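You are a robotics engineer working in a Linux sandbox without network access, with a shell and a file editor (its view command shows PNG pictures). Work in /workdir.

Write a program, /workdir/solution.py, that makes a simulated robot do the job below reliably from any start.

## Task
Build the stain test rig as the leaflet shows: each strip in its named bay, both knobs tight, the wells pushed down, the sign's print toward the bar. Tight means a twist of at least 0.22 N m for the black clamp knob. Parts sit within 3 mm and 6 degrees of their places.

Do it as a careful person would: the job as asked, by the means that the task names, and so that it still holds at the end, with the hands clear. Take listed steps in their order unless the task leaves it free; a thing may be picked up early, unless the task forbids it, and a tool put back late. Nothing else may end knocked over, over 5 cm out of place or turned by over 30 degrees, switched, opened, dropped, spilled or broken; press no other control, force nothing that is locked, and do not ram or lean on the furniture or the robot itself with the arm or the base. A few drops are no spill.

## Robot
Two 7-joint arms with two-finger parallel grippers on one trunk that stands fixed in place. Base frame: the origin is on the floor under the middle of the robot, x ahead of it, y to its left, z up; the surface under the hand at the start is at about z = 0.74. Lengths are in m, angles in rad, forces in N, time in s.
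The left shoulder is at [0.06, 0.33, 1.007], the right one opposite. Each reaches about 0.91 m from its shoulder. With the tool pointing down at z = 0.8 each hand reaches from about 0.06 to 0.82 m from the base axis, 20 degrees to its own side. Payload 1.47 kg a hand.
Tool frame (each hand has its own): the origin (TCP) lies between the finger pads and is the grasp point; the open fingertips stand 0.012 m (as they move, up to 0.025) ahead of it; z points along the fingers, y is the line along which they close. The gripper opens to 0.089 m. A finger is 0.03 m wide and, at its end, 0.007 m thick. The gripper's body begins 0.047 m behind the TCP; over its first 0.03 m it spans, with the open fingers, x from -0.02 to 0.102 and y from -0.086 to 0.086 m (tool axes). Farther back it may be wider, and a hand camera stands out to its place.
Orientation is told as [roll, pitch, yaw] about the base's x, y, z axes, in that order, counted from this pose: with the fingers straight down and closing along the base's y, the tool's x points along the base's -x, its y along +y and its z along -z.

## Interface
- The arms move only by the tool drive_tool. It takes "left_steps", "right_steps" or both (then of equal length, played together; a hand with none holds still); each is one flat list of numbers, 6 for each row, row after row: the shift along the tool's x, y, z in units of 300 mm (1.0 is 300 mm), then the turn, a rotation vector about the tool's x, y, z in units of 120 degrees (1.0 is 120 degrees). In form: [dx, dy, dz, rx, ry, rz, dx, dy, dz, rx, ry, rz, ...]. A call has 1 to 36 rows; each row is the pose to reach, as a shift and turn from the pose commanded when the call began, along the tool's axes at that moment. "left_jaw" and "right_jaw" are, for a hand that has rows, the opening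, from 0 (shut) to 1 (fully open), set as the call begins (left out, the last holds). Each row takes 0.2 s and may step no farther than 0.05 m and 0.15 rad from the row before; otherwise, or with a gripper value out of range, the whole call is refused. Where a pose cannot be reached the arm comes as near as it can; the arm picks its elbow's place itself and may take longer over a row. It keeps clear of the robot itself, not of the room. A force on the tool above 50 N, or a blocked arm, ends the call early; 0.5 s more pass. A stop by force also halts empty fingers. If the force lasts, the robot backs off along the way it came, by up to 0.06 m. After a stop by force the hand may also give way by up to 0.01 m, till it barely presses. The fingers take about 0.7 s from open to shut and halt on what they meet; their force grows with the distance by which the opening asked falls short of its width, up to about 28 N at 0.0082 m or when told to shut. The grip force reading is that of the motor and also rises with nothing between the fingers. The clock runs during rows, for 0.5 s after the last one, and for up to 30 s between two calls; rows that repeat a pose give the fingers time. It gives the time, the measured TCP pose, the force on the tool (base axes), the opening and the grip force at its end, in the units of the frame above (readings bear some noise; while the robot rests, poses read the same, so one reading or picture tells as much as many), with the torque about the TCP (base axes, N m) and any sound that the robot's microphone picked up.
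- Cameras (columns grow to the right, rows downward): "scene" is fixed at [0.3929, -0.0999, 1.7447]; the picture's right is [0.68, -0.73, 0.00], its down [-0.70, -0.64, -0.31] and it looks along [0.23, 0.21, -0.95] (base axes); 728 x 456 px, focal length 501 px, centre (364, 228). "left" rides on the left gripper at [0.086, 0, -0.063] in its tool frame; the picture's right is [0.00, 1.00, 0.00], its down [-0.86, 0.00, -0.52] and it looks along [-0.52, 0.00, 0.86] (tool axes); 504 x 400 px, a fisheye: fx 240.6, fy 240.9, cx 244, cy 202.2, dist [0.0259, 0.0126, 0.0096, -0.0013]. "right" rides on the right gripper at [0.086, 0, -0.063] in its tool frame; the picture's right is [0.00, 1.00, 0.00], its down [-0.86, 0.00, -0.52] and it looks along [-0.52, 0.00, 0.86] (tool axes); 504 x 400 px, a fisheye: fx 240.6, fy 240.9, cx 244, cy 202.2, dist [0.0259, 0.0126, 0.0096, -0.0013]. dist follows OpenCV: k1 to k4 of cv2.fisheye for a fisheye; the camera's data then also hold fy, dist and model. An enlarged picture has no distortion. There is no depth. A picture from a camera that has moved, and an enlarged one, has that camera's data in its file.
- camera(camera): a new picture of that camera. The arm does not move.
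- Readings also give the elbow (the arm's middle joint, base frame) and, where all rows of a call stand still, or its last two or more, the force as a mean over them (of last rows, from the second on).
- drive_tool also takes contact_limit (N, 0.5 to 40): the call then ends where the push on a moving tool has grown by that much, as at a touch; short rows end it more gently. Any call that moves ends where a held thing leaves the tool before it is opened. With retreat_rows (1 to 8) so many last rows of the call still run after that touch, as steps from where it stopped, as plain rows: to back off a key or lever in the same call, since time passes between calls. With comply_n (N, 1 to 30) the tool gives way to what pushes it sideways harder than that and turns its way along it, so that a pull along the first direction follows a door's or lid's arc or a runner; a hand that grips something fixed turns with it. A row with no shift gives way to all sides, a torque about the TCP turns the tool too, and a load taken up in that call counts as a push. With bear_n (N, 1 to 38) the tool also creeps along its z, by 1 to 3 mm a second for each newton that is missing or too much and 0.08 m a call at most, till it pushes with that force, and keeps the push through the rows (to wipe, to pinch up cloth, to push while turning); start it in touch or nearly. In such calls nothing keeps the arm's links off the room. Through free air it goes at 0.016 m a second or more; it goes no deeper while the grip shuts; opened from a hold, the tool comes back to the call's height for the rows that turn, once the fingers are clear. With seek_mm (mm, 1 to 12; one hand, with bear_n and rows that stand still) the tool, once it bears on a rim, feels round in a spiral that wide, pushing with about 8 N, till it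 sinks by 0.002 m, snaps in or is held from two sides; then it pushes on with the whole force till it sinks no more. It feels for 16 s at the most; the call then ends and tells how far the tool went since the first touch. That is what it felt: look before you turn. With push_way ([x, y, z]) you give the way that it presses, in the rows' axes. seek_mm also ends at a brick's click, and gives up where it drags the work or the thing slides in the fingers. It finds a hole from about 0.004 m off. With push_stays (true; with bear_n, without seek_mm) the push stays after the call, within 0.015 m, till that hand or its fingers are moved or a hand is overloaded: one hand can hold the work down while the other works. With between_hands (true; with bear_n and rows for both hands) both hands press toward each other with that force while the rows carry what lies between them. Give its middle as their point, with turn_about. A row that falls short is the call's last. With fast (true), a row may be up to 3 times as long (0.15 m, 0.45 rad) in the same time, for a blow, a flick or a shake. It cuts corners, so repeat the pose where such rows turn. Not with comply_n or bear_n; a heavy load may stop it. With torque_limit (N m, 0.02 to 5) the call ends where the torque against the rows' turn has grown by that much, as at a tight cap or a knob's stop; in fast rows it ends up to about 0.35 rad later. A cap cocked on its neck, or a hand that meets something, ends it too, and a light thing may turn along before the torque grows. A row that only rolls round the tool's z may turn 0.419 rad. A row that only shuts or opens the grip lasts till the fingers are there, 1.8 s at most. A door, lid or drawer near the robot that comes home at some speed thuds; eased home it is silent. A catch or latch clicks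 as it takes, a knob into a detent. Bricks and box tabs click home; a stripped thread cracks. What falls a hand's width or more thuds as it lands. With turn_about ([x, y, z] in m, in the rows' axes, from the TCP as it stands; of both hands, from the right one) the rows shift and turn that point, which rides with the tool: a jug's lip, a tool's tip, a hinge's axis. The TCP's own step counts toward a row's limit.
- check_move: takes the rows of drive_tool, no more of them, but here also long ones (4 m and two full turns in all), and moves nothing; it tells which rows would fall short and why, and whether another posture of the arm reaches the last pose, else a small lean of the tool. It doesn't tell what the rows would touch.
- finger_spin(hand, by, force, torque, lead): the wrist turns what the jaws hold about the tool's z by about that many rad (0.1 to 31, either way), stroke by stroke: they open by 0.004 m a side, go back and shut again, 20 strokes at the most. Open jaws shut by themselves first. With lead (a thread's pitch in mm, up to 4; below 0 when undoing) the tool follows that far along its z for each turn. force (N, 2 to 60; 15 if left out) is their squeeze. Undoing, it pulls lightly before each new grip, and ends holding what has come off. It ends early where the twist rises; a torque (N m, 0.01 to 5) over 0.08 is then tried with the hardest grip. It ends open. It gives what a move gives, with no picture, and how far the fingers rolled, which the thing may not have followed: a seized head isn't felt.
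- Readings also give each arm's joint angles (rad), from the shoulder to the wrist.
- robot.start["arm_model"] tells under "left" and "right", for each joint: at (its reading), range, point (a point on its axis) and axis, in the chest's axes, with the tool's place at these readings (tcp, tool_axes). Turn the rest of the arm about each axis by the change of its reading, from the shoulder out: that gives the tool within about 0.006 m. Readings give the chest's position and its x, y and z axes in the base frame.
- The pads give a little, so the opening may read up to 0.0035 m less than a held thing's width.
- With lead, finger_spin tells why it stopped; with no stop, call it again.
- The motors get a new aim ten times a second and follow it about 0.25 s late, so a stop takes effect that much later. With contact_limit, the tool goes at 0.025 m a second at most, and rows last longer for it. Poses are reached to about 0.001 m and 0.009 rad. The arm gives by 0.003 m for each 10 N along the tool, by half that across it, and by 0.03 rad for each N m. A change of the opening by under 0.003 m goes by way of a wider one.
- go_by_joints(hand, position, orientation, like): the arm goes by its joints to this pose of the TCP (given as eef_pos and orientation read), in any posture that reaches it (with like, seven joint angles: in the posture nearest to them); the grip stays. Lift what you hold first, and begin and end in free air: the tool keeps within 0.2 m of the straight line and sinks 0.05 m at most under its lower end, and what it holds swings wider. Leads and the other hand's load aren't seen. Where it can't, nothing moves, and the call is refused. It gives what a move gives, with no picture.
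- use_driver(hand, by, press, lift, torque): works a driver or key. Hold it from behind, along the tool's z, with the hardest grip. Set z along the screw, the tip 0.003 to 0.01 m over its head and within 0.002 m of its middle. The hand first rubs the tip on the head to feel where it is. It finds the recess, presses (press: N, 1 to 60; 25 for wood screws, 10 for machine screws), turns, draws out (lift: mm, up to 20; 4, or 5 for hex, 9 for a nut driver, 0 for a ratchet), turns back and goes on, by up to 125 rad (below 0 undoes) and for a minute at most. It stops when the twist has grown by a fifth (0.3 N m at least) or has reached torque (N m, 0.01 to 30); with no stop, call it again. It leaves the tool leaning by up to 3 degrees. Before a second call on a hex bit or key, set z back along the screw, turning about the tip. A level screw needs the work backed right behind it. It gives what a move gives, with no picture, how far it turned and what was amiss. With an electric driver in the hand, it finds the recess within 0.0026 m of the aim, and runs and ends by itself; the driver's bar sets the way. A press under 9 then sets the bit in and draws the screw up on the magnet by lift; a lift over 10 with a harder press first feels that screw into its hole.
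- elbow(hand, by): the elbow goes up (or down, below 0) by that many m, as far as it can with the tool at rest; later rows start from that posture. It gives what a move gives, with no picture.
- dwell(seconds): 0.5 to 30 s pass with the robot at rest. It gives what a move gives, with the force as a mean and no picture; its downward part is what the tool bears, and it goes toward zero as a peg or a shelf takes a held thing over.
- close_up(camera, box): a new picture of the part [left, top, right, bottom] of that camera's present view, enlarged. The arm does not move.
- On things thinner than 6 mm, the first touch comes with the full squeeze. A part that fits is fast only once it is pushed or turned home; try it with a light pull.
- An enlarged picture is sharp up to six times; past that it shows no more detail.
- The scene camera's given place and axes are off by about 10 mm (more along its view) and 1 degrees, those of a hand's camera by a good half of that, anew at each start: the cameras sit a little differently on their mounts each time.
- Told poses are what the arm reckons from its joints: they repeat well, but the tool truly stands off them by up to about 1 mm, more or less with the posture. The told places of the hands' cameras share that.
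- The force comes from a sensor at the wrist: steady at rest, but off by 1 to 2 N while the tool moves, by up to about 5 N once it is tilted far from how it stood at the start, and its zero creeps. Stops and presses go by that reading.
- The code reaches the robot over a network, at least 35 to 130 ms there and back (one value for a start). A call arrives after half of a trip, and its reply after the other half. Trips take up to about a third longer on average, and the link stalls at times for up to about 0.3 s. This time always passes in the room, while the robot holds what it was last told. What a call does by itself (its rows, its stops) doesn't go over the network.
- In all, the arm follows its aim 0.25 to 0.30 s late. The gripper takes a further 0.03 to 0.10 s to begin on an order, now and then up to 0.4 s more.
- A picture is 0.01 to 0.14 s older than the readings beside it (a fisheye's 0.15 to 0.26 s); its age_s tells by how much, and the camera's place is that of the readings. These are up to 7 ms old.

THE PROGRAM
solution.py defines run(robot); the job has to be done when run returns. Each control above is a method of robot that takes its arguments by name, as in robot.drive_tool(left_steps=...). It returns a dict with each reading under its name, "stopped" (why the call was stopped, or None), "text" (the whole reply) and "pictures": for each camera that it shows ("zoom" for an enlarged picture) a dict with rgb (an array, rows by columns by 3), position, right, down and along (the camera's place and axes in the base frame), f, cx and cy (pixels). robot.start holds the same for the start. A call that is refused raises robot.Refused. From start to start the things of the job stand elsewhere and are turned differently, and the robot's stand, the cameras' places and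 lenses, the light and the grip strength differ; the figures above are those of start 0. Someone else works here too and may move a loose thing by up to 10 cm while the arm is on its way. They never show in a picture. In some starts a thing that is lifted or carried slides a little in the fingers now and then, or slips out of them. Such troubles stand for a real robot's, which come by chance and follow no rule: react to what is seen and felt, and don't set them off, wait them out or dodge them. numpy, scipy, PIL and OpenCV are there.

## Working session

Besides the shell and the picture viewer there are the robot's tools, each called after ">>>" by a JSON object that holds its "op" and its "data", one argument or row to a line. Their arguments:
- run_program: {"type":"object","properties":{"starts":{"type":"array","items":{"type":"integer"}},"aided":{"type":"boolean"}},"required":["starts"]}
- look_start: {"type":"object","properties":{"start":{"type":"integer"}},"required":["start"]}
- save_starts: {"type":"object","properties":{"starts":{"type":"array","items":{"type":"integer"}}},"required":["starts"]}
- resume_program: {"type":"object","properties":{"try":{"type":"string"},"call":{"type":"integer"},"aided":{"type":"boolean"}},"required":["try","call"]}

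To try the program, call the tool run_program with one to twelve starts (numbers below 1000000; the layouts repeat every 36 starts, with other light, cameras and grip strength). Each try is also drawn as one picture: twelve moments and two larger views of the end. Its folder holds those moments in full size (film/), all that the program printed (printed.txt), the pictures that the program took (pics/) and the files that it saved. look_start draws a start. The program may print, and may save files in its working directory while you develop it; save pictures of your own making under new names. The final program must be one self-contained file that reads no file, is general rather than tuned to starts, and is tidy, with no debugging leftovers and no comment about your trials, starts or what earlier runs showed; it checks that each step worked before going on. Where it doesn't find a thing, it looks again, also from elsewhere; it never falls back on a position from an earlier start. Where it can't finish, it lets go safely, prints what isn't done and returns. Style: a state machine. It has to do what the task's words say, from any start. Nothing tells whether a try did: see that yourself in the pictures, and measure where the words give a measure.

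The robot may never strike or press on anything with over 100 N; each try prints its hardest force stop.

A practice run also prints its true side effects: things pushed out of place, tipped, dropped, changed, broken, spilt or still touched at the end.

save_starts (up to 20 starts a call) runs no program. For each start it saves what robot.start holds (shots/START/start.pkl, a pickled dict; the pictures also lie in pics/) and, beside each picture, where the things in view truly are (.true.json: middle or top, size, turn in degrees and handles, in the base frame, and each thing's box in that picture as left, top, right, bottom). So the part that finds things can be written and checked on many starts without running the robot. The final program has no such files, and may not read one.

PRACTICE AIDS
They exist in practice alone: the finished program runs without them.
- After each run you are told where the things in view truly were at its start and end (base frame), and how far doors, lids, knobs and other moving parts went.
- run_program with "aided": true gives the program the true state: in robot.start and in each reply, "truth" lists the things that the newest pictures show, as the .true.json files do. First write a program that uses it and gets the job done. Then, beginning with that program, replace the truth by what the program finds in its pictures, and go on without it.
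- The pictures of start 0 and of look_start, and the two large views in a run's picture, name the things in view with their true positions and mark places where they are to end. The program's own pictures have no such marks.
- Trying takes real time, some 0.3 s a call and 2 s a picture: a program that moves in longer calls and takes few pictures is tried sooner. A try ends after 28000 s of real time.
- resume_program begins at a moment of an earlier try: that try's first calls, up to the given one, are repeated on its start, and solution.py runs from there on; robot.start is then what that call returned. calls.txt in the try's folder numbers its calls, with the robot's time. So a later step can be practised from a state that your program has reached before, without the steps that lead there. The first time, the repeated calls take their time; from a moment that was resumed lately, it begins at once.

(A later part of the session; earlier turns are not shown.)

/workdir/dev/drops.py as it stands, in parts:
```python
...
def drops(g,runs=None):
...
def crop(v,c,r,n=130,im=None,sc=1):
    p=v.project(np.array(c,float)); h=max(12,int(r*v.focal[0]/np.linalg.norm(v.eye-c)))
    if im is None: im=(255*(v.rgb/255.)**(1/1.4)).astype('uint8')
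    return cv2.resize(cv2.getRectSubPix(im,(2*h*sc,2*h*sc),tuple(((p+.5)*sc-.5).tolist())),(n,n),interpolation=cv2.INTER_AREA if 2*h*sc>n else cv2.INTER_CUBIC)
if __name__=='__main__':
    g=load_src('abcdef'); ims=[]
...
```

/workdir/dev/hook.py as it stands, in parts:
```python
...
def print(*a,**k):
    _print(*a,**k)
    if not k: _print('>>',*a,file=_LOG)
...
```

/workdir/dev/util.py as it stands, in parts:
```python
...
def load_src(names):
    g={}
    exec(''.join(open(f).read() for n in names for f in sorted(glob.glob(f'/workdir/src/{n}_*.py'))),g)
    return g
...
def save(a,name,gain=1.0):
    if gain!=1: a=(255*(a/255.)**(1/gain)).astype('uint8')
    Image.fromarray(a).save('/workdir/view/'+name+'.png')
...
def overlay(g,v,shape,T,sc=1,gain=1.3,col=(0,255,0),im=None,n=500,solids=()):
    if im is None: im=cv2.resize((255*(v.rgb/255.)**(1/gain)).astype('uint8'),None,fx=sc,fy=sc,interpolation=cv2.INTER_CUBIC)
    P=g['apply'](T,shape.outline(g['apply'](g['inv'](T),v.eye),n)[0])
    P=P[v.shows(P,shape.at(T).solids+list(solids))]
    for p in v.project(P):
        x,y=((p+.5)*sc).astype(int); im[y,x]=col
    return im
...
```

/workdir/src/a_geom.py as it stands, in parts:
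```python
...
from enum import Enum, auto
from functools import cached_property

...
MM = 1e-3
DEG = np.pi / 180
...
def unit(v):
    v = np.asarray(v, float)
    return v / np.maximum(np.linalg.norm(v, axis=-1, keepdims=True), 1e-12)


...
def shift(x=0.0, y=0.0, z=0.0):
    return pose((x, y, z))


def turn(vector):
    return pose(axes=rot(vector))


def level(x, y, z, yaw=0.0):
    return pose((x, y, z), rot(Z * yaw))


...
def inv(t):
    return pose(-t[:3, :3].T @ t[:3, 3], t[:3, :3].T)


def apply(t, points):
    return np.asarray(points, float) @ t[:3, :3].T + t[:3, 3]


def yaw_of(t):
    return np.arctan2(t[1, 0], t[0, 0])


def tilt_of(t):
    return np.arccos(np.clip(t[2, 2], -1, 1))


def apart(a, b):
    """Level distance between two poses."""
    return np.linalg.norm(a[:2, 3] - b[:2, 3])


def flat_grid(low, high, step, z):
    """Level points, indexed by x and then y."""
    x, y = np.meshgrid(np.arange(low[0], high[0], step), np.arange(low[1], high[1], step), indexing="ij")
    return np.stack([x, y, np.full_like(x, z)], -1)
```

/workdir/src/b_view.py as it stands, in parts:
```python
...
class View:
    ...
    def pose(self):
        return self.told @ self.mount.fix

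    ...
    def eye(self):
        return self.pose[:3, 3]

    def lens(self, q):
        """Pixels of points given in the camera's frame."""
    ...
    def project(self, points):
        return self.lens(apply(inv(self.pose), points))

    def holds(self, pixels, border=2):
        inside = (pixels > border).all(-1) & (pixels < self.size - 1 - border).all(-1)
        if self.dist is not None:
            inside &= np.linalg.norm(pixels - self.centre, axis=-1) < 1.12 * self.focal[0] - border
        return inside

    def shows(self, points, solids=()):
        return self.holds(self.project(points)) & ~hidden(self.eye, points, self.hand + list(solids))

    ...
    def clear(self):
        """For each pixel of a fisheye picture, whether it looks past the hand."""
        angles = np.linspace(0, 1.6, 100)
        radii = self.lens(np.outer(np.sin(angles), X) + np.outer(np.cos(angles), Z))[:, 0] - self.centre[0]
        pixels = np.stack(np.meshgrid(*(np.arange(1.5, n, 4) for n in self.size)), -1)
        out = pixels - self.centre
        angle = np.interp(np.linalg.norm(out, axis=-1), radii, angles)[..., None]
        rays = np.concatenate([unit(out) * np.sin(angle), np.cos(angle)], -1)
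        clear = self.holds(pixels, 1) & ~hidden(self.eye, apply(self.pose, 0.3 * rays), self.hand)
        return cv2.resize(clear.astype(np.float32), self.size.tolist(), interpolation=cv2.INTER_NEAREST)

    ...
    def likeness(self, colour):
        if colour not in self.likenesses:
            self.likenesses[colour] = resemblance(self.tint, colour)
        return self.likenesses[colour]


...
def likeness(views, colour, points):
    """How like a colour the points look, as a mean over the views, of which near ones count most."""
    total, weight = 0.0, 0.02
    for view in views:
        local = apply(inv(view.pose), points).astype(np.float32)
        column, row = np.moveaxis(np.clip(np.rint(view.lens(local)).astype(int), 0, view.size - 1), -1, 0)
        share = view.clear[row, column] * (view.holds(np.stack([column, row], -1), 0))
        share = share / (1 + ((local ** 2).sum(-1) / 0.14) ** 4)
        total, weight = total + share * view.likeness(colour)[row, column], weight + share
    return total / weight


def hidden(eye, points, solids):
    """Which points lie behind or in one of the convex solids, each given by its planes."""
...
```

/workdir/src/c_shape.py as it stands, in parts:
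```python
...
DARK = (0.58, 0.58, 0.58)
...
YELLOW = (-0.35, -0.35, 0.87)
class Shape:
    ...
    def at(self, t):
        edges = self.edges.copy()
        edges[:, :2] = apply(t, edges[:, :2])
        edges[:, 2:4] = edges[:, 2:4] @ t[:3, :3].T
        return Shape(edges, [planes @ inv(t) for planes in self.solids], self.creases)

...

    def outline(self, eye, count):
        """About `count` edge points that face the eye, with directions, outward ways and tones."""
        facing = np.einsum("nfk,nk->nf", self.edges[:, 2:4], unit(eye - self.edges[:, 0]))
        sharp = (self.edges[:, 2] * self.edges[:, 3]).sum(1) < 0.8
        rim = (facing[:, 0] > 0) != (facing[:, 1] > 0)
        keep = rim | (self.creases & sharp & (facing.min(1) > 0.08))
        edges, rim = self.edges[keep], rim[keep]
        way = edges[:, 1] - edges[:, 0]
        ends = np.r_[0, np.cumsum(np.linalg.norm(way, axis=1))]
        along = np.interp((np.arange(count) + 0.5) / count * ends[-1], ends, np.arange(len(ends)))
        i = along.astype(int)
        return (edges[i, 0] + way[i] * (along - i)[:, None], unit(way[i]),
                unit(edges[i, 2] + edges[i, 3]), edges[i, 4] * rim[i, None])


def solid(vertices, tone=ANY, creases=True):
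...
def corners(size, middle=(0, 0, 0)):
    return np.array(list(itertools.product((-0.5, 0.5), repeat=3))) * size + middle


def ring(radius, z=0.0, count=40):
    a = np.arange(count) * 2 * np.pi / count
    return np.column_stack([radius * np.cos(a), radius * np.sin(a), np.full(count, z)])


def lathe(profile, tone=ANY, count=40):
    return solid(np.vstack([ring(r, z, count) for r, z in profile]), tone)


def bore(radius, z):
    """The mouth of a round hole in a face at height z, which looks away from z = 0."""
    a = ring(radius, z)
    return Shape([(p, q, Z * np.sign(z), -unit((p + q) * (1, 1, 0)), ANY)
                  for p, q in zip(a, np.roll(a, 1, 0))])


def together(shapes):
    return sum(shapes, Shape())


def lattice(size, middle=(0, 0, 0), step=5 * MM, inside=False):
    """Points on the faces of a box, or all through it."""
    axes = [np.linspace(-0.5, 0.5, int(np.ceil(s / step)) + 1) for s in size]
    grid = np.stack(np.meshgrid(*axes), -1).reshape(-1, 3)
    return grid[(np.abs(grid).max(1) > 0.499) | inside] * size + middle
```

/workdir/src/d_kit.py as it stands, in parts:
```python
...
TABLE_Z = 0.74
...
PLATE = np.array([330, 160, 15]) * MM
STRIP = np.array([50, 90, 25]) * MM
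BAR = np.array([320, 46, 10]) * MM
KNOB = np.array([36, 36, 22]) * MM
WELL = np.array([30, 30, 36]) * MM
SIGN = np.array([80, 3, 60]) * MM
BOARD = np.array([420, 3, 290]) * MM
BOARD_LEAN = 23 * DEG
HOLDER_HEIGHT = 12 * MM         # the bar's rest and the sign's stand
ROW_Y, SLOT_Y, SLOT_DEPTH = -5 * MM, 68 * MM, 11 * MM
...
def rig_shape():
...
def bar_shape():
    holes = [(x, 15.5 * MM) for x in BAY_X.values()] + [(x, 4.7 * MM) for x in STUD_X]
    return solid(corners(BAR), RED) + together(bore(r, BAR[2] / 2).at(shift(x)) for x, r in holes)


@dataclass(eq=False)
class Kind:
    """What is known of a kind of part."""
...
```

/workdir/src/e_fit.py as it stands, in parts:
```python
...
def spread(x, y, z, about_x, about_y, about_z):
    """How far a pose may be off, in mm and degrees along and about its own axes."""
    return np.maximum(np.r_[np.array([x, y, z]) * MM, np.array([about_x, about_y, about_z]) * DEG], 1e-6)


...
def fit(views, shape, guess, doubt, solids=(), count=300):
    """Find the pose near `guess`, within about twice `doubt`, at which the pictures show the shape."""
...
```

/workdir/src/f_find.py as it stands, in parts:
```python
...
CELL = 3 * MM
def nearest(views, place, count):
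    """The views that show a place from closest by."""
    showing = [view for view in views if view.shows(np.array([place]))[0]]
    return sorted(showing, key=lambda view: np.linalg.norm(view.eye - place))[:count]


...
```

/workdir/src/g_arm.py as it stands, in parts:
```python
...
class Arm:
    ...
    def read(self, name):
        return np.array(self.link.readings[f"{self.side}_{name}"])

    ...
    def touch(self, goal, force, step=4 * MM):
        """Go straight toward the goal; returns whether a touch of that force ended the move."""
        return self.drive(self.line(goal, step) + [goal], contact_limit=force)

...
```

```bash
cd /workdir && cp -r src src_v1 && python - <<'E'
s=open('src/d_kit.py').read()
i=s.index('@dataclass(eq=False)\nclass Kind:')
s=s[:i]+'''def blocks(*boxes):
    """A shape of boxes, each given by its size and middle in mm."""
    return together(solid(corners(size, middle) * MM) for size, middle in boxes)


@dataclass(eq=False)
class Grip:
    """A line along which the fingers can close on a part, and the box of it that their pads can touch."""
    line: np.ndarray
    patch: np.ndarray
    centre: tuple = (0.0, 0.0, 0.0)

    @property
    def width(self):
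        return self.patch @ self.line


@dataclass(eq=False)
class Badge:
    """What tells a part's sides apart: at these points a tone is stronger than at those beside them."""
    points: np.ndarray
    beside: np.ndarray
    tone: np.ndarray
    lookalikes: list            # the ways round that give about the same outline


@dataclass(eq=False)
class Kind:
    """What is known of a kind of part."""
    name: str
    size: np.ndarray
    shape: Shape
    colour: tuple = None
    marks: np.ndarray = None    # points that have that colour
    rests: list = None          # how it can lie on a level face at z = 0, the handiest first
    twins: list = None          # the turns that leave it as it was
    grips: list = None          # the usual one first
    keep_free: float = 0.0      # the fingers stay this far above its foot
    entry: float = 0.0          # it meets the rig this far above its place
    holder: "Kind" = None       # what it is laid out on
    badge: Badge = None

    @property
    def round(self):
        return self.size[0] == self.size[1]

    @property
    def laid_out(self):
        return shift(z=HOLDER_HEIGHT if self.holder else 0.0) @ self.rests[0]

    @cached_property
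    def skin(self):
        return self.shape.skin(12 * MM if self.size.max() > 0.4 else 5 * MM)


def spins(count):
    return [turn(Z * 2 * np.pi * k / count) for k in range(count)]


def either_way_up(twins):
    return twins + [t @ turn(X * np.pi) for t in twins]


def lying(size, tip=(0, 0, 0)):
    """A box of that size tipped by so many degrees, on a level face at z = 0."""
    tipped = turn(np.multiply(tip, DEG))
    return shift(z=-apply(tipped, corners(size))[:, 2].min()) @ tipped


def strip_kind(name, colour):
    return Kind(f"{name} strip", STRIP, solid(corners(STRIP - 0.6 * MM)), colour,
                lattice(STRIP - 4 * MM, step=18 * MM),
                [lying(STRIP), lying(STRIP, TOPPLE * Y), lying(STRIP, 90 * X), lying(STRIP, 90 * Y)],
                either_way_up(spins(2)), [Grip(X, STRIP), Grip(Z, STRIP)], keep_free=8 * MM, entry=6 * MM)


TOPPLE = 50                     # degrees from flat at which a part that is let go falls flat
RIG_SHAPE = rig_shape()
BASE = Kind("base", PLATE, RIG_SHAPE + solid(corners(PLATE, -Z * PLATE[2] / 2)))
BAR_REST = Kind("bar's rest", np.array([232, 60, 12]) * MM, blocks(
    ((208, 14, 6), (0, 0, 3)), ((12, 60, 12), (-110, 0, 6)), ((12, 60, 12), (110, 0, 6))))
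SIGN_STAND = Kind("sign's stand", np.array([100, 50, 24]) * MM, blocks(
    ((100, 50, 12), (0, 0, 6)), ((91, 6, 12), (0, -5, 18)), ((91, 6, 12), (0, 5, 18))))
TABLE_COLOUR = ((0, 0, -0.1), (0.06, 0.07, 0.3))
STRIPS = {"plastic": strip_kind("plastic", ((0.11, 0.15, -0.15), (0.065, 0.075, 0.5))),
          "pine": strip_kind("pine", ((0.26, 0.47, 0.1), (0.1, 0.17, 0.4))),
          "composite": strip_kind("composite", ((0.4, 0.45, -0.85), (0.16, 0.22, 0.5)))}
CLAMP_BAR = Kind(
    "clamp bar", BAR, bar_shape(), ((1.0, 0.33, -0.9), (0.42, 0.3, 0.8)),
    np.array([(side * x, y, 3) for side in (-1, 1) for x in (21, 55, 97, 125, 150, 157)
              for y in (-20, -5, 5, 20)]) * MM,
    [lying(BAR), lying(BAR, TOPPLE * X), lying(BAR, 90 * X)],
    either_way_up(spins(2)), [Grip(Y, BAR), Grip(Z, BAR)], keep_free=2 * MM, entry=26 * MM, holder=BAR_REST)
CLAMP_KNOB = Kind(
    "knob", KNOB,
    (lathe([(18 * MM, -3 * MM), (18 * MM, 11 * MM)], DARK, 12).at(turn(Z * 15 * DEG))
     + lathe([(9.6 * MM, -11 * MM), (9.6 * MM, -3 * MM)], count=20)
     + bore(4.2 * MM, 11 * MM) + bore(4.2 * MM, -11 * MM)),
    ((0.05, 0.04, -0.95), (0.15, 0.2, 0.43)), np.vstack([ring(15 * MM, z, 12) for z in (0, 9 * MM)]),
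    [lying(KNOB), lying(KNOB - 1.2 * MM, 90 * X), lying(KNOB, 180 * X)],
    spins(12), [Grip(X, np.array([34.8, 9, 14]) * MM, 4 * MM * Z), Grip(Z, np.array([16, 16, 22]) * MM)],
    keep_free=5 * MM, entry=16 * MM,
    badge=Badge(np.vstack([ring(7 * MM, -11 * MM, 12), ring(9.6 * MM, -8 * MM, 12)]),
                np.vstack([ring(17.4 * MM, 4 * MM, 12), ring(15 * MM, -3 * MM, 12)]), 0.6 * Y,
                [pose(), shift(z=8 * MM) @ turn(X * np.pi)]))
STAIN_WELL = Kind(
    "well", WELL,
    lathe([(15 * MM, -18 * MM), (15 * MM, 18 * MM)]) + bore(12 * MM, 18 * MM) + bore(12 * MM, -18 * MM),
    ((0.05, 0.06, 0.58), (0.08, 0.1, 0.3)), ring(13.5 * MM, 17.5 * MM, 20), [lying(WELL), lying(WELL, 90 * X)],
    either_way_up(spins(12)), [Grip(X, np.array([30, 6, 36]) * MM), Grip(Z, np.array([22, 22, 36]) * MM)],
    keep_free=16 * MM, entry=10 * MM)
TEST_SIGN = Kind(
    "sign", SIGN, solid(corners(SIGN), YELLOW, creases=False), ((0.25, 1.25, 0.0), (0.14, 0.42, 0.7)),
    lattice((SIGN - 4 * MM) * (1, 0, 1), step=14 * MM),
    [lying(SIGN), lying(SIGN, 90 * Y), lying(SIGN, -90 * X), lying(SIGN, 90 * X)],
    spins(1), [Grip(Y, SIGN), Grip(X, SIGN), Grip(Z, SIGN)], keep_free=28 * MM, entry=SLOT_DEPTH, holder=SIGN_STAND,
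    badge=Badge(lattice((60, 0, 10), (0, -1.5, 16), 2.5) * MM,
                np.vstack([lattice((60, 0, 0), (0, -1.5, z), 2.5) for z in (3, 27)]) * MM, -Z,
                either_way_up(spins(2))))
LEAFLET = Kind(
    "leaflet", BOARD, solid(corners(BOARD), creases=False), ((0.08, 0.12, 0.3), (0.08, 0.1, 0.3)),
    lattice((0.41, 0, 0.2), -0.04 * Z, 35 * MM), [turn(-X * BOARD_LEAN) @ shift(z=BOARD[2] / 2)])
NEEDED = {CLAMP_BAR: 1, TEST_SIGN: 1, **dict.fromkeys(STRIPS.values(), 1), STAIN_WELL: 3, CLAMP_KNOB: 2}


@dataclass(eq=False)
class Part:
    kind: Kind
    pose: np.ndarray
    built_in: bool = False
    sure: bool = True           # false until a part that was only glimpsed is seen from close by

    @property
    def shape(self):
        return self.kind.shape.at(self.pose)

    @property
    def skin(self):
        return apply(self.pose, self.kind.skin)
'''
open('src/d_kit.py','w').write(s)

s=open('src/c_shape.py').read()
s=s.replace('''    def outline(self, eye, count):''','''    def skin(self, step):
        """Points all over the solids, about that far apart."""
        ends = self.edges[:, :2].reshape(-1, 3)
        points = [np.linspace(a, b, int(np.linalg.norm(b - a) / step) + 2) for a, b in self.edges[:, :2]]
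        grid = lattice(np.ptp(ends, axis=0), (ends.min(0) + ends.max(0)) / 2, step, inside=True)
        for planes in self.solids:
            depth = -(grid @ planes[:, :3].T + planes[:, 3]).max(1)
            points.append(grid[(depth > -0.1 * MM) & (depth < 0.7 * step)])
        points = np.vstack(points)
        return points[np.unique(np.rint(points / (0.7 * step)), axis=0, return_index=True)[1]]

    def outline(self, eye, count):''')
open('src/c_shape.py','w').write(s)
E
cat > src/f_gfall.py <<'E'
# ------------------------------------------------------------------ finding a fallen part
# It may lie any way round and lean on anything, so poses are tried by the thousand against
# those edges in the pictures that the known things do not account for.

SECTORS = 8


def sector(ways):
    """Which of the sectors of a half turn a direction in a picture lies in."""
    return np.rint(np.arctan2(ways[..., 1], ways[..., 0]) / np.pi * SECTORS).astype(int) % SECTORS


def sector_distances(size, pixels, ways):
    """For each sector and pixel, the distance to the nearest of these pixels that runs about that way."""
    maps = np.ones((SECTORS, size[1], size[0]), np.uint8)
    column, row = np.clip(np.rint(pixels).astype(int), 0, size - 1).T
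    for slew in (-0.1, 0.1):
        maps[sector(ways + slew * ways[:, ::-1] * (1, -1)), row, column] = 0
    return np.array([cv2.distanceTransform(one, cv2.DIST_L2, 3) for one in maps]).clip(0, 100)


def picture_edges(view):
    """The pixels on edges, and the edges' directions."""
    smooth = cv2.GaussianBlur(np.sqrt(view.rgb.astype(np.float32)), (0, 0), 1.0)
    dx, dy = cv2.Sobel(smooth, -1, 1, 0), cv2.Sobel(smooth, -1, 0, 1)
    xx, yy, xy = (dx * dx).sum(-1), (dy * dy).sum(-1), (dx * dy).sum(-1)
    angle, size = np.arctan2(2 * xy, xx - yy) / 2, np.sqrt(xx + yy)
    size = np.minimum(100 * size / max(np.quantile(size[view.clear > 0], 0.3), 0.25), 30000)
    edges = cv2.Canny((size * np.cos(angle)).astype(np.int16), (size * np.sin(angle)).astype(np.int16),
                      300, 600, L2gradient=True)
    row, column = np.nonzero(edges * view.clear)
    return np.column_stack([column, row]), np.column_stack([-np.sin(angle[row, column]), np.cos(angle[row, column])])


class Strays:
    """The edges of a fisheye picture that the known shape leaves unexplained."""

    def __init__(self, view, known):
        points, ways = known.outline(view.eye, 8000)[:2]
        seen = view.shows(points, known.solids)
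        pixels = view.project(points[seen])
        explained = sector_distances(view.size, pixels, view.project((points + MM * ways)[seen]) - pixels)
        pixels, ways = picture_edges(view)
        stray = explained[sector(ways), pixels[:, 1], pixels[:, 0]] > 1.5
        self.view, self.distances = view, sector_distances(view.size, pixels[stray], ways[stray])

    def crowding(self, points, radius):
        """How much stray edge, running in more than one direction, lies within a radius of the points."""
        sigma = 0.7 * radius * self.view.focal[0] / (self.view.eye[2] - TABLE_Z)
        shares = np.array([cv2.GaussianBlur((d < 1.5).astype(np.float32), (0, 0), sigma) for d in self.distances])
        shares = shares + np.roll(shares, 1, 0)
        crowd = np.minimum(np.sqrt(shares * np.roll(shares, SECTORS // 2, 0)).max(0) * sigma, 1)
        column, row = np.clip(np.rint(self.view.project(points)).astype(int), 0, self.view.size - 1).T
        return np.where(self.view.clear[row, column], crowd[row, column], 0.5)

    def agreement(self, outlines, axes, places, slack):
        """For each pose, the share of the outline that lies on stray edges and the share in sight."""
        ways, pairs = outlines
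        to_camera = inv(self.view.pose).astype(np.float32)
        facing = np.argmax(np.einsum("nk,nkj->nj", self.view.eye - places, axes).astype(np.float32) @ ways.T, 1)
        middles = apply(to_camera, places).astype(np.float32)
        local = pairs[facing] @ (to_camera[:3, :3] @ axes.astype(np.float32)).transpose(0, 2, 1) + middles[:, None]
        pixels, ahead = np.split(self.view.lens(local), 2, axis=1)
        column, row = np.moveaxis(np.clip(np.rint(pixels).astype(int), 0, self.view.size - 1), -1, 0)
        allowed = 0.7 + slack * self.view.focal[0] / np.linalg.norm(middles, axis=1, keepdims=True)
        near = np.maximum(1 - self.distances[sector(ahead - pixels), row, column] / (2 * allowed), 0)
        seen = self.view.clear[row, column]
        return (near * seen).mean(1), seen.mean(1)


@cache
def outlines_of(kind, count=30):
    """Directions all round a part and, as seen from each, points on its outline followed by points just beside."""
    ways, pairs = unit(np.random.default_rng(0).normal(size=(400, 3))), []
    for way in ways:
        points, along = kind.shape.outline(0.25 * way, 4 * count)[:2]
        seen = np.flatnonzero(~hidden(0.25 * way, points, kind.shape.solids))
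        seen = seen[np.linspace(0, len(seen), count, endpoint=False).astype(int)]
        pairs.append(np.vstack([points[seen], points[seen] + MM * along[seen]]))
    return ways.astype(np.float32), np.array(pairs, np.float32)


def distinct(kind, axes, places, scores, count, step):
    """Indices of the best poses, of which no two are nearly alike."""
    order = np.argsort(-scores)[:30 * count]
    extents = np.einsum("nik,k,njk->nij", axes[order], kind.size, axes[order])[:, [0, 0, 0, 1, 2], [0, 1, 2, 2, 2]]
    keys = np.rint(np.column_stack([places[order] / step, 3 * extents / np.ptp(kind.size)]))
    return order[np.sort(np.unique(keys, axis=0, return_index=True)[1])[:count]]


def fallen_poses(views, kind, known, floor, count):
    """The likeliest poses of a part that rests somewhere on the floor, which is given by its points."""
    dice, outlines = np.random.default_rng(0), outlines_of(kind)
    strays = [Strays(view, known) for view in views]
    colour = (kind.colour[0], tuple(1.7 * np.array(kind.colour[1])))
    body = 0.8 * kind.skin[dice.permutation(len(kind.skin))[:14]]

    def scores(axes, places, slack):
        near, seen = np.sum([stray.agreement(outlines, axes, places, slack) for stray in strays], 0)
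        like = likeness(views, colour, body @ axes.transpose(0, 2, 1) + places[:, None]).mean(1)
        sunk = np.clip((TABLE_Z - places[:, 2] - (axes[:, 2] @ body.T).min(1)) / (6 * MM), 0, 1)
        return near / (seen + 0.7) * (0.25 + np.minimum(like, 0.75)) * (1 - sunk)

    places = floor[dice.integers(len(floor), size=200000)]
    places[:, 2] += kind.size.min() / 2 + dice.gumbel(0, 0.2 * np.median(kind.size), len(places))
    chance = np.prod([stray.crowding(places, np.median(kind.size) / 2) for stray in strays], 0)
    chance = chance ** (4 / len(strays)) * (0.02 + likeness(views, colour, places) ** 2) + 1e-12
    places = places[dice.choice(len(places), 90000, p=chance / chance.sum())]
    rests = np.array([rest[:3, :3] for rest in kind.rests])[dice.integers(len(kind.rests), size=len(places))]
    tips = dice.laplace(0, min(0.2, 0.025 / kind.size.max()), places.shape) * (1, 1, 0)
    tips[:, 2] = dice.uniform(-np.pi, np.pi, len(places))
    axes = Rotation.from_euler("xyz", tips).as_matrix() @ rests
    found = np.concatenate([scores(a, p, 5 * MM) for a, p in zip(np.split(axes, 30), np.split(places, 30))])
    levers = np.array([max(np.delete(kind.size, k)) / 2 for k in range(3)])
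    for kept, slack in ((500, 4), (300, 3), (150, 2), (80, 1.5), (40, 1), (20, 1)):
        best = distinct(kind, axes, places, found, kept, 8 * MM)
        axes, places = axes[best], places[best]
        for _ in range(3):
            changes = dice.normal(0, 0.6 * slack * MM, (len(best), 5000 // kept, 6))
            changes[:, 0] = 0
            turns = Rotation.from_rotvec(changes[..., 3:].reshape(-1, 3) / levers).as_matrix()
            axes = np.repeat(axes, changes.shape[1], 0) @ turns
            places = (places[:, None] + changes[..., :3]).reshape(-1, 3)
            found = scores(axes, places, slack * MM)
            winners = found.reshape(len(best), -1).argmax(1) + changes.shape[1] * np.arange(len(best))
            axes, places, found = axes[winners], places[winners], found[winners]
    return [pose(places[i], axes[i]) for i in distinct(kind, axes, places, found, count, 8 * MM)]


E
python - <<'E'
s=open('/workdir/src/a_geom.py').read()
s=s.replace('import cached_property','import cache, cached_property')
open('/workdir/src/a_geom.py','w').write(s)
s=open('/workdir/src/b_view.py').read()
s=s.replace("clear = self.holds(pixels, 1) &","clear = self.holds(pixels) &").replace('''        share = view.clear[row, column] * (view.holds(np.stack([column, row], -1), 0))
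        share = share / (1 + ((local ** 2).sum(-1) / 0.14) ** 4)
''','''        share = view.clear[row, column] / (1 + ((local ** 2).sum(-1) / 0.14) ** 4)
''')
open('/workdir/src/b_view.py','w').write(s)
E
cat > dev/f1.py <<'E'
from drops import *
import time
g=load_src('abcdef'); globals().update({k:v for k,v in g.items() if k not in('grid','__name__','__builtins__')}); K={k.name:k for k in NEEDED}; ims=[]
for name,D,d,V,t in drops(g,[int(a) for a in sys.argv[2:]]):
    kind=K[d['kind']]
    first=[s for s in D['states'] if s[0]=='choose'][0][3]
    things=[Part(K[n],p) for n,p,b in d['parts']]+[Part(BASE,d['rig'])]+D['fallen']+[Part(K[n].holder,level(*p[:2,3],TABLE_Z,yaw_of(p))) for n,p,b in first['parts'] if K[n].holder]
    known=together(p.shape for p in things if np.linalg.norm(p.pose[:3,3]-d['place'])<.35)
    G=flat_grid(d['place'][:2]-.2,d['place'][:2]+.2,CELL,TABLE_Z); P=np.vstack([p.skin for p in things]); c=np.rint((P[:,:2]-G[0,0,:2])/CELL).astype(int); ok=((c>=0)&(c<G.shape[:2])).all(1)
    H=G[...,2].copy(); np.maximum.at(H,tuple(c[ok].T),P[ok,2]); G[...,2]=ndimage.grey_dilation(H,5)
    floor=G[(np.linalg.norm(G[...,:2]-d['place'][:2],axis=-1)<.2)&(G[...,0]<.82)]
    t0=time.time(); ps=fallen_poses(V,kind,known,floor,6); t1=time.time()
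    tip=min(6,.2/kind.size.max())
    fs=[fit(V,kind.shape,p,spread(1.5,1.5,1.5,tip,tip,tip),known.solids,200) for p in ps]
    colour=(kind.colour[0],tuple(1.7*np.array(kind.colour[1])))
    ls=[likeness(V,colour,apply(f.pose,.8*kind.skin)).mean() for f in fs]
    k=int(np.argmax([f.support*min(l,.6)*min(f.seen,.6) for f,l in zip(fs,ls)])); f=fs[k]
    e=lambda f:np.linalg.norm(f.pose[:3,3]-t['centre'])*1e3 if t else 999
    print(name,kind.name[:5],'%.1fs'%(t1-t0),'k',k,'err %.1f tilt %.0f/%s sup %.2f seen %.2f like %.2f'%(e(f),tilt_of(f.pose)/DEG,t and t['tilt'],f.support,f.seen,ls[k]),'| false',max([(round(x.support,2),round(float(l),2)) for x,l in zip(fs,ls) if e(x)>15],default=''),flush=True)
    if e(f)<10: D['fallen'].append(Part(kind,f.pose))
    c=t['centre'] if t else f.pose[:3,3]; v=(nearest(V,np.array(c),1) or V)[0]
    im=crop(v,c,kind.size.max()*.6+.02,im=overlay(g,v,kind.shape,f.pose,sc=2,n=900),sc=2); cv2.putText(im,name,(2,12),0,.45,(255,0,255)); ims.append(im)
save(grid(ims,10),sys.argv[1])
E
export OMP_NUM_THREADS=1; (python dev/f1.py a1 4 5 6 7 > /tmp/o1 2>&1 & python dev/f1.py a2 8 9 10 11 > /tmp/o2 2>&1; wait); cat /tmp/o1 /tmp/o2
```

```text
4.0 clamp 3.3s k 0 err 0.4 tilt 1/0 sup 0.86 seen 1.00 like 0.92 | false (0.66, 0.85)
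4.1 knob 2.9s k 4 err 1.3 tilt 1/0 sup 0.77 seen 0.64 like 0.92 | false 
4.2 knob 2.9s k 3 err 1.0 tilt 2/0 sup 0.93 seen 0.65 like 0.95 | false 
4.3 well 2.8s k 0 err 0.4 tilt 0/0 sup 0.92 seen 0.88 like 0.46 | false 
4.4 well 2.9s k 0 err 2.1 tilt 60/60 sup 0.85 seen 0.88 like 0.84 | false 
4.5 well 2.8s k 0 err 1.0 tilt 0/0 sup 0.97 seen 0.81 like 0.39 | false (0.43, 0.71)
4.6 sign 3.0s k 0 err 1.6 tilt 74/75 sup 0.99 seen 1.00 like 0.98 | false (0.24, 0.63)
5.0 plast 3.0s k 1 err 1.0 tilt 1/0 sup 0.94 seen 1.00 like 0.99 | false 
5.1 clamp 3.1s k 1 err 0.6 tilt 25/24 sup 0.94 seen 0.99 like 0.95 | false (0.66, 0.87)
5.2 knob 3.0s k 4 err 8.2 tilt 7/172 sup 0.72 seen 0.55 like 0.62 | false 
5.3 knob 3.0s k 3 err 999.0 tilt 172/None sup 0.74 seen 0.59 like 0.48 | false (0.74, 0.48)
5.4 well 2.9s k 0 err 0.7 tilt 0/0 sup 0.93 seen 0.88 like 0.46 | false (0.45, 0.74)
5.5 well 2.8s k 0 err 1.0 tilt 125/55 sup 0.85 seen 0.88 like 0.60 | false (0.59, 0.72)
5.6 well 2.6s k 0 err 1.3 tilt 91/90 sup 0.90 seen 0.89 like 0.90 | false 
5.7 sign 3.0s k 5 err 1.0 tilt 89/89 sup 0.98 seen 1.00 like 0.95 | false 
6.0 clamp 2.9s k 0 err 0.7 tilt 11/11 sup 0.97 seen 0.99 like 0.92 | false (0.75, 0.86)
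6.1 knob 2.9s k 3 err 999.0 tilt 73/None sup 0.46 seen 0.60 like 0.87 | false (0.46, 0.87)
6.2 knob 2.9s k 0 err 0.6 tilt 90/90 sup 0.82 seen 0.90 like 0.59 | false 
6.3 well 2.9s k 0 err 0.8 tilt 0/0 sup 0.88 seen 0.87 like 0.48 | false 
6.4 well 3.0s k 1 err 0.2 tilt 0/0 sup 0.93 seen 0.88 like 0.53 | false 
6.5 well 3.1s k 2 err 0.8 tilt 14/14 sup 0.96 seen 0.77 like 0.37 | false 
6.6 sign 3.1s k 0 err 1.4 tilt 92/90 sup 0.99 seen 1.00 like 0.99 | false (0.42, 0.92)
7.0 plast 3.0s k 0 err 1.4 tilt 0/0 sup 0.86 seen 1.00 like 0.95 | false 
7.1 compo 3.0s k 1 err 0.6 tilt 1/0 sup 0.96 seen 1.00 like 0.98 | false 
7.2 knob 3.0s k 1 err 0.7 tilt 1/0 sup 0.82 seen 0.64 like 0.86 | false 
7.3 knob 3.0s k 1 err 0.5 tilt 90/90 sup 0.87 seen 0.86 like 0.68 | false 
7.4 well 3.0s k 0 err 1.0 tilt 42/42 sup 0.82 seen 0.84 like 0.59 | false (0.56, 0.74)
7.5 well 3.3s k 2 err 1.2 tilt 60/60 sup 0.84 seen 0.84 like 0.74 | false (0.4, 0.7)
7.6 well 3.2s k 0 err 1.5 tilt 91/90 sup 0.79 seen 0.88 like 0.80 | false 
7.7 sign 3.2s k 1 err 0.8 tilt 2/2 sup 0.73 seen 0.95 like 0.86 | false (0.34, 0.77)
8.0 knob 3.3s k 0 err 7.8 tilt 89/90 sup 0.73 seen 0.76 like 0.81 | false 
8.1 knob 2.6s k 0 err 1.0 tilt 179/180 sup 0.71 seen 0.95 like 0.40 | false (0.46, 0.83)
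8.2 well 2.8s k 3 err 94.9 tilt 79/180 sup 0.60 seen 0.55 like 0.65 | false (0.6, 0.65)
8.3 well 2.7s k 3 err 1.3 tilt 0/0 sup 0.96 seen 0.86 like 0.42 | false (0.54, 0.98)
8.4 well 3.0s k 2 err 225.7 tilt 3/180 sup 0.75 seen 0.89 like 0.59 | false (0.75, 0.59)
8.5 sign 2.9s k 0 err 0.6 tilt 104/103 sup 0.99 seen 1.00 like 0.98 | false 
9.0 compo 3.0s k 0 err 1.0 tilt 1/0 sup 0.82 seen 0.96 like 0.96 | false (0.68, 0.87)
9.1 clamp 3.0s k 1 err 0.5 tilt 0/0 sup 0.92 seen 1.00 like 0.90 | false (0.68, 0.81)
9.2 knob 2.9s k 0 err 999.0 tilt 41/None sup 0.54 seen 0.86 like 0.55 | false (0.54, 0.55)
9.3 knob 2.8s k 1 err 0.7 tilt 179/180 sup 0.88 seen 0.94 like 0.47 | false 
9.4 well 2.8s k 0 err 0.9 tilt 124/125 sup 0.79 seen 0.88 like 0.82 | false 
9.5 well 2.7s k 2 err 202.5 tilt 46/0 sup 0.70 seen 0.84 like 0.98 | false (0.7, 0.98)
9.6 well 2.7s k 1 err 112.0 tilt 1/0 sup 0.92 seen 0.88 like 0.54 | false (0.92, 0.54)
9.7 sign 2.8s k 0 err 1.2 tilt 138/42 sup 0.98 seen 1.00 like 0.99 | false (0.25, 0.72)
10.0 plast 3.1s k 0 err 1.5 tilt 1/180 sup 0.97 seen 1.00 like 0.99 | false (0.57, 0.82)
10.1 pine  3.0s k 0 err 0.8 tilt 1/0 sup 0.88 seen 1.00 like 0.95 | false 
10.2 compo 2.9s k 0 err 1.8 tilt 1/0 sup 0.89 seen 1.00 like 0.95 | false (0.6, 0.97)
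10.3 clamp 3.0s k 0 err 1.0 tilt 16/17 sup 0.97 seen 1.00 like 0.90 | false (0.66, 0.83)
10.4 knob 3.0s k 0 err 8.4 tilt 20/160 sup 0.74 seen 0.66 like 0.57 | false 
10.5 knob 3.1s k 2 err 8.1 tilt 2/180 sup 0.86 seen 0.65 like 0.59 | false 
10.6 well 3.2s k 1 err 1.1 tilt 90/90 sup 0.75 seen 0.88 like 0.84 | false 
10.7 well 3.0s k 1 err 1.8 tilt 90/90 sup 0.76 seen 0.84 like 0.80 | false 
10.8 well 2.9s k 5 err 2.4 tilt 91/90 sup 0.79 seen 0.89 like 0.82 | false (0.77, 0.94)
10.9 sign 3.0s k 0 err 2.2 tilt 89/90 sup 0.99 seen 1.00 like 0.97 | false 
11.0 knob 3.0s k 0 err 999.0 tilt 62/None sup 0.47 seen 0.58 like 0.84 | false (0.47, 0.84)
11.1 knob 3.0s k 4 err 7.5 tilt 0/180 sup 0.82 seen 0.65 like 0.60 | false 
11.2 well 3.0s k 0 err 0.8 tilt 91/90 sup 0.79 seen 0.88 like 0.86 | false 
11.3 well 3.3s k 0 err 1.7 tilt 0/0 sup 0.83 seen 0.88 like 0.51 | false (0.47, 0.59)
11.4 well 3.3s k 0 err 1.1 tilt 91/90 sup 0.82 seen 0.89 like 0.80 | false (0.36, 0.83)
11.5 sign 3.3s k 0 err 1.1 tilt 99/80 sup 0.96 seen 1.00 like 0.83 | false (0.42, 0.79)
```

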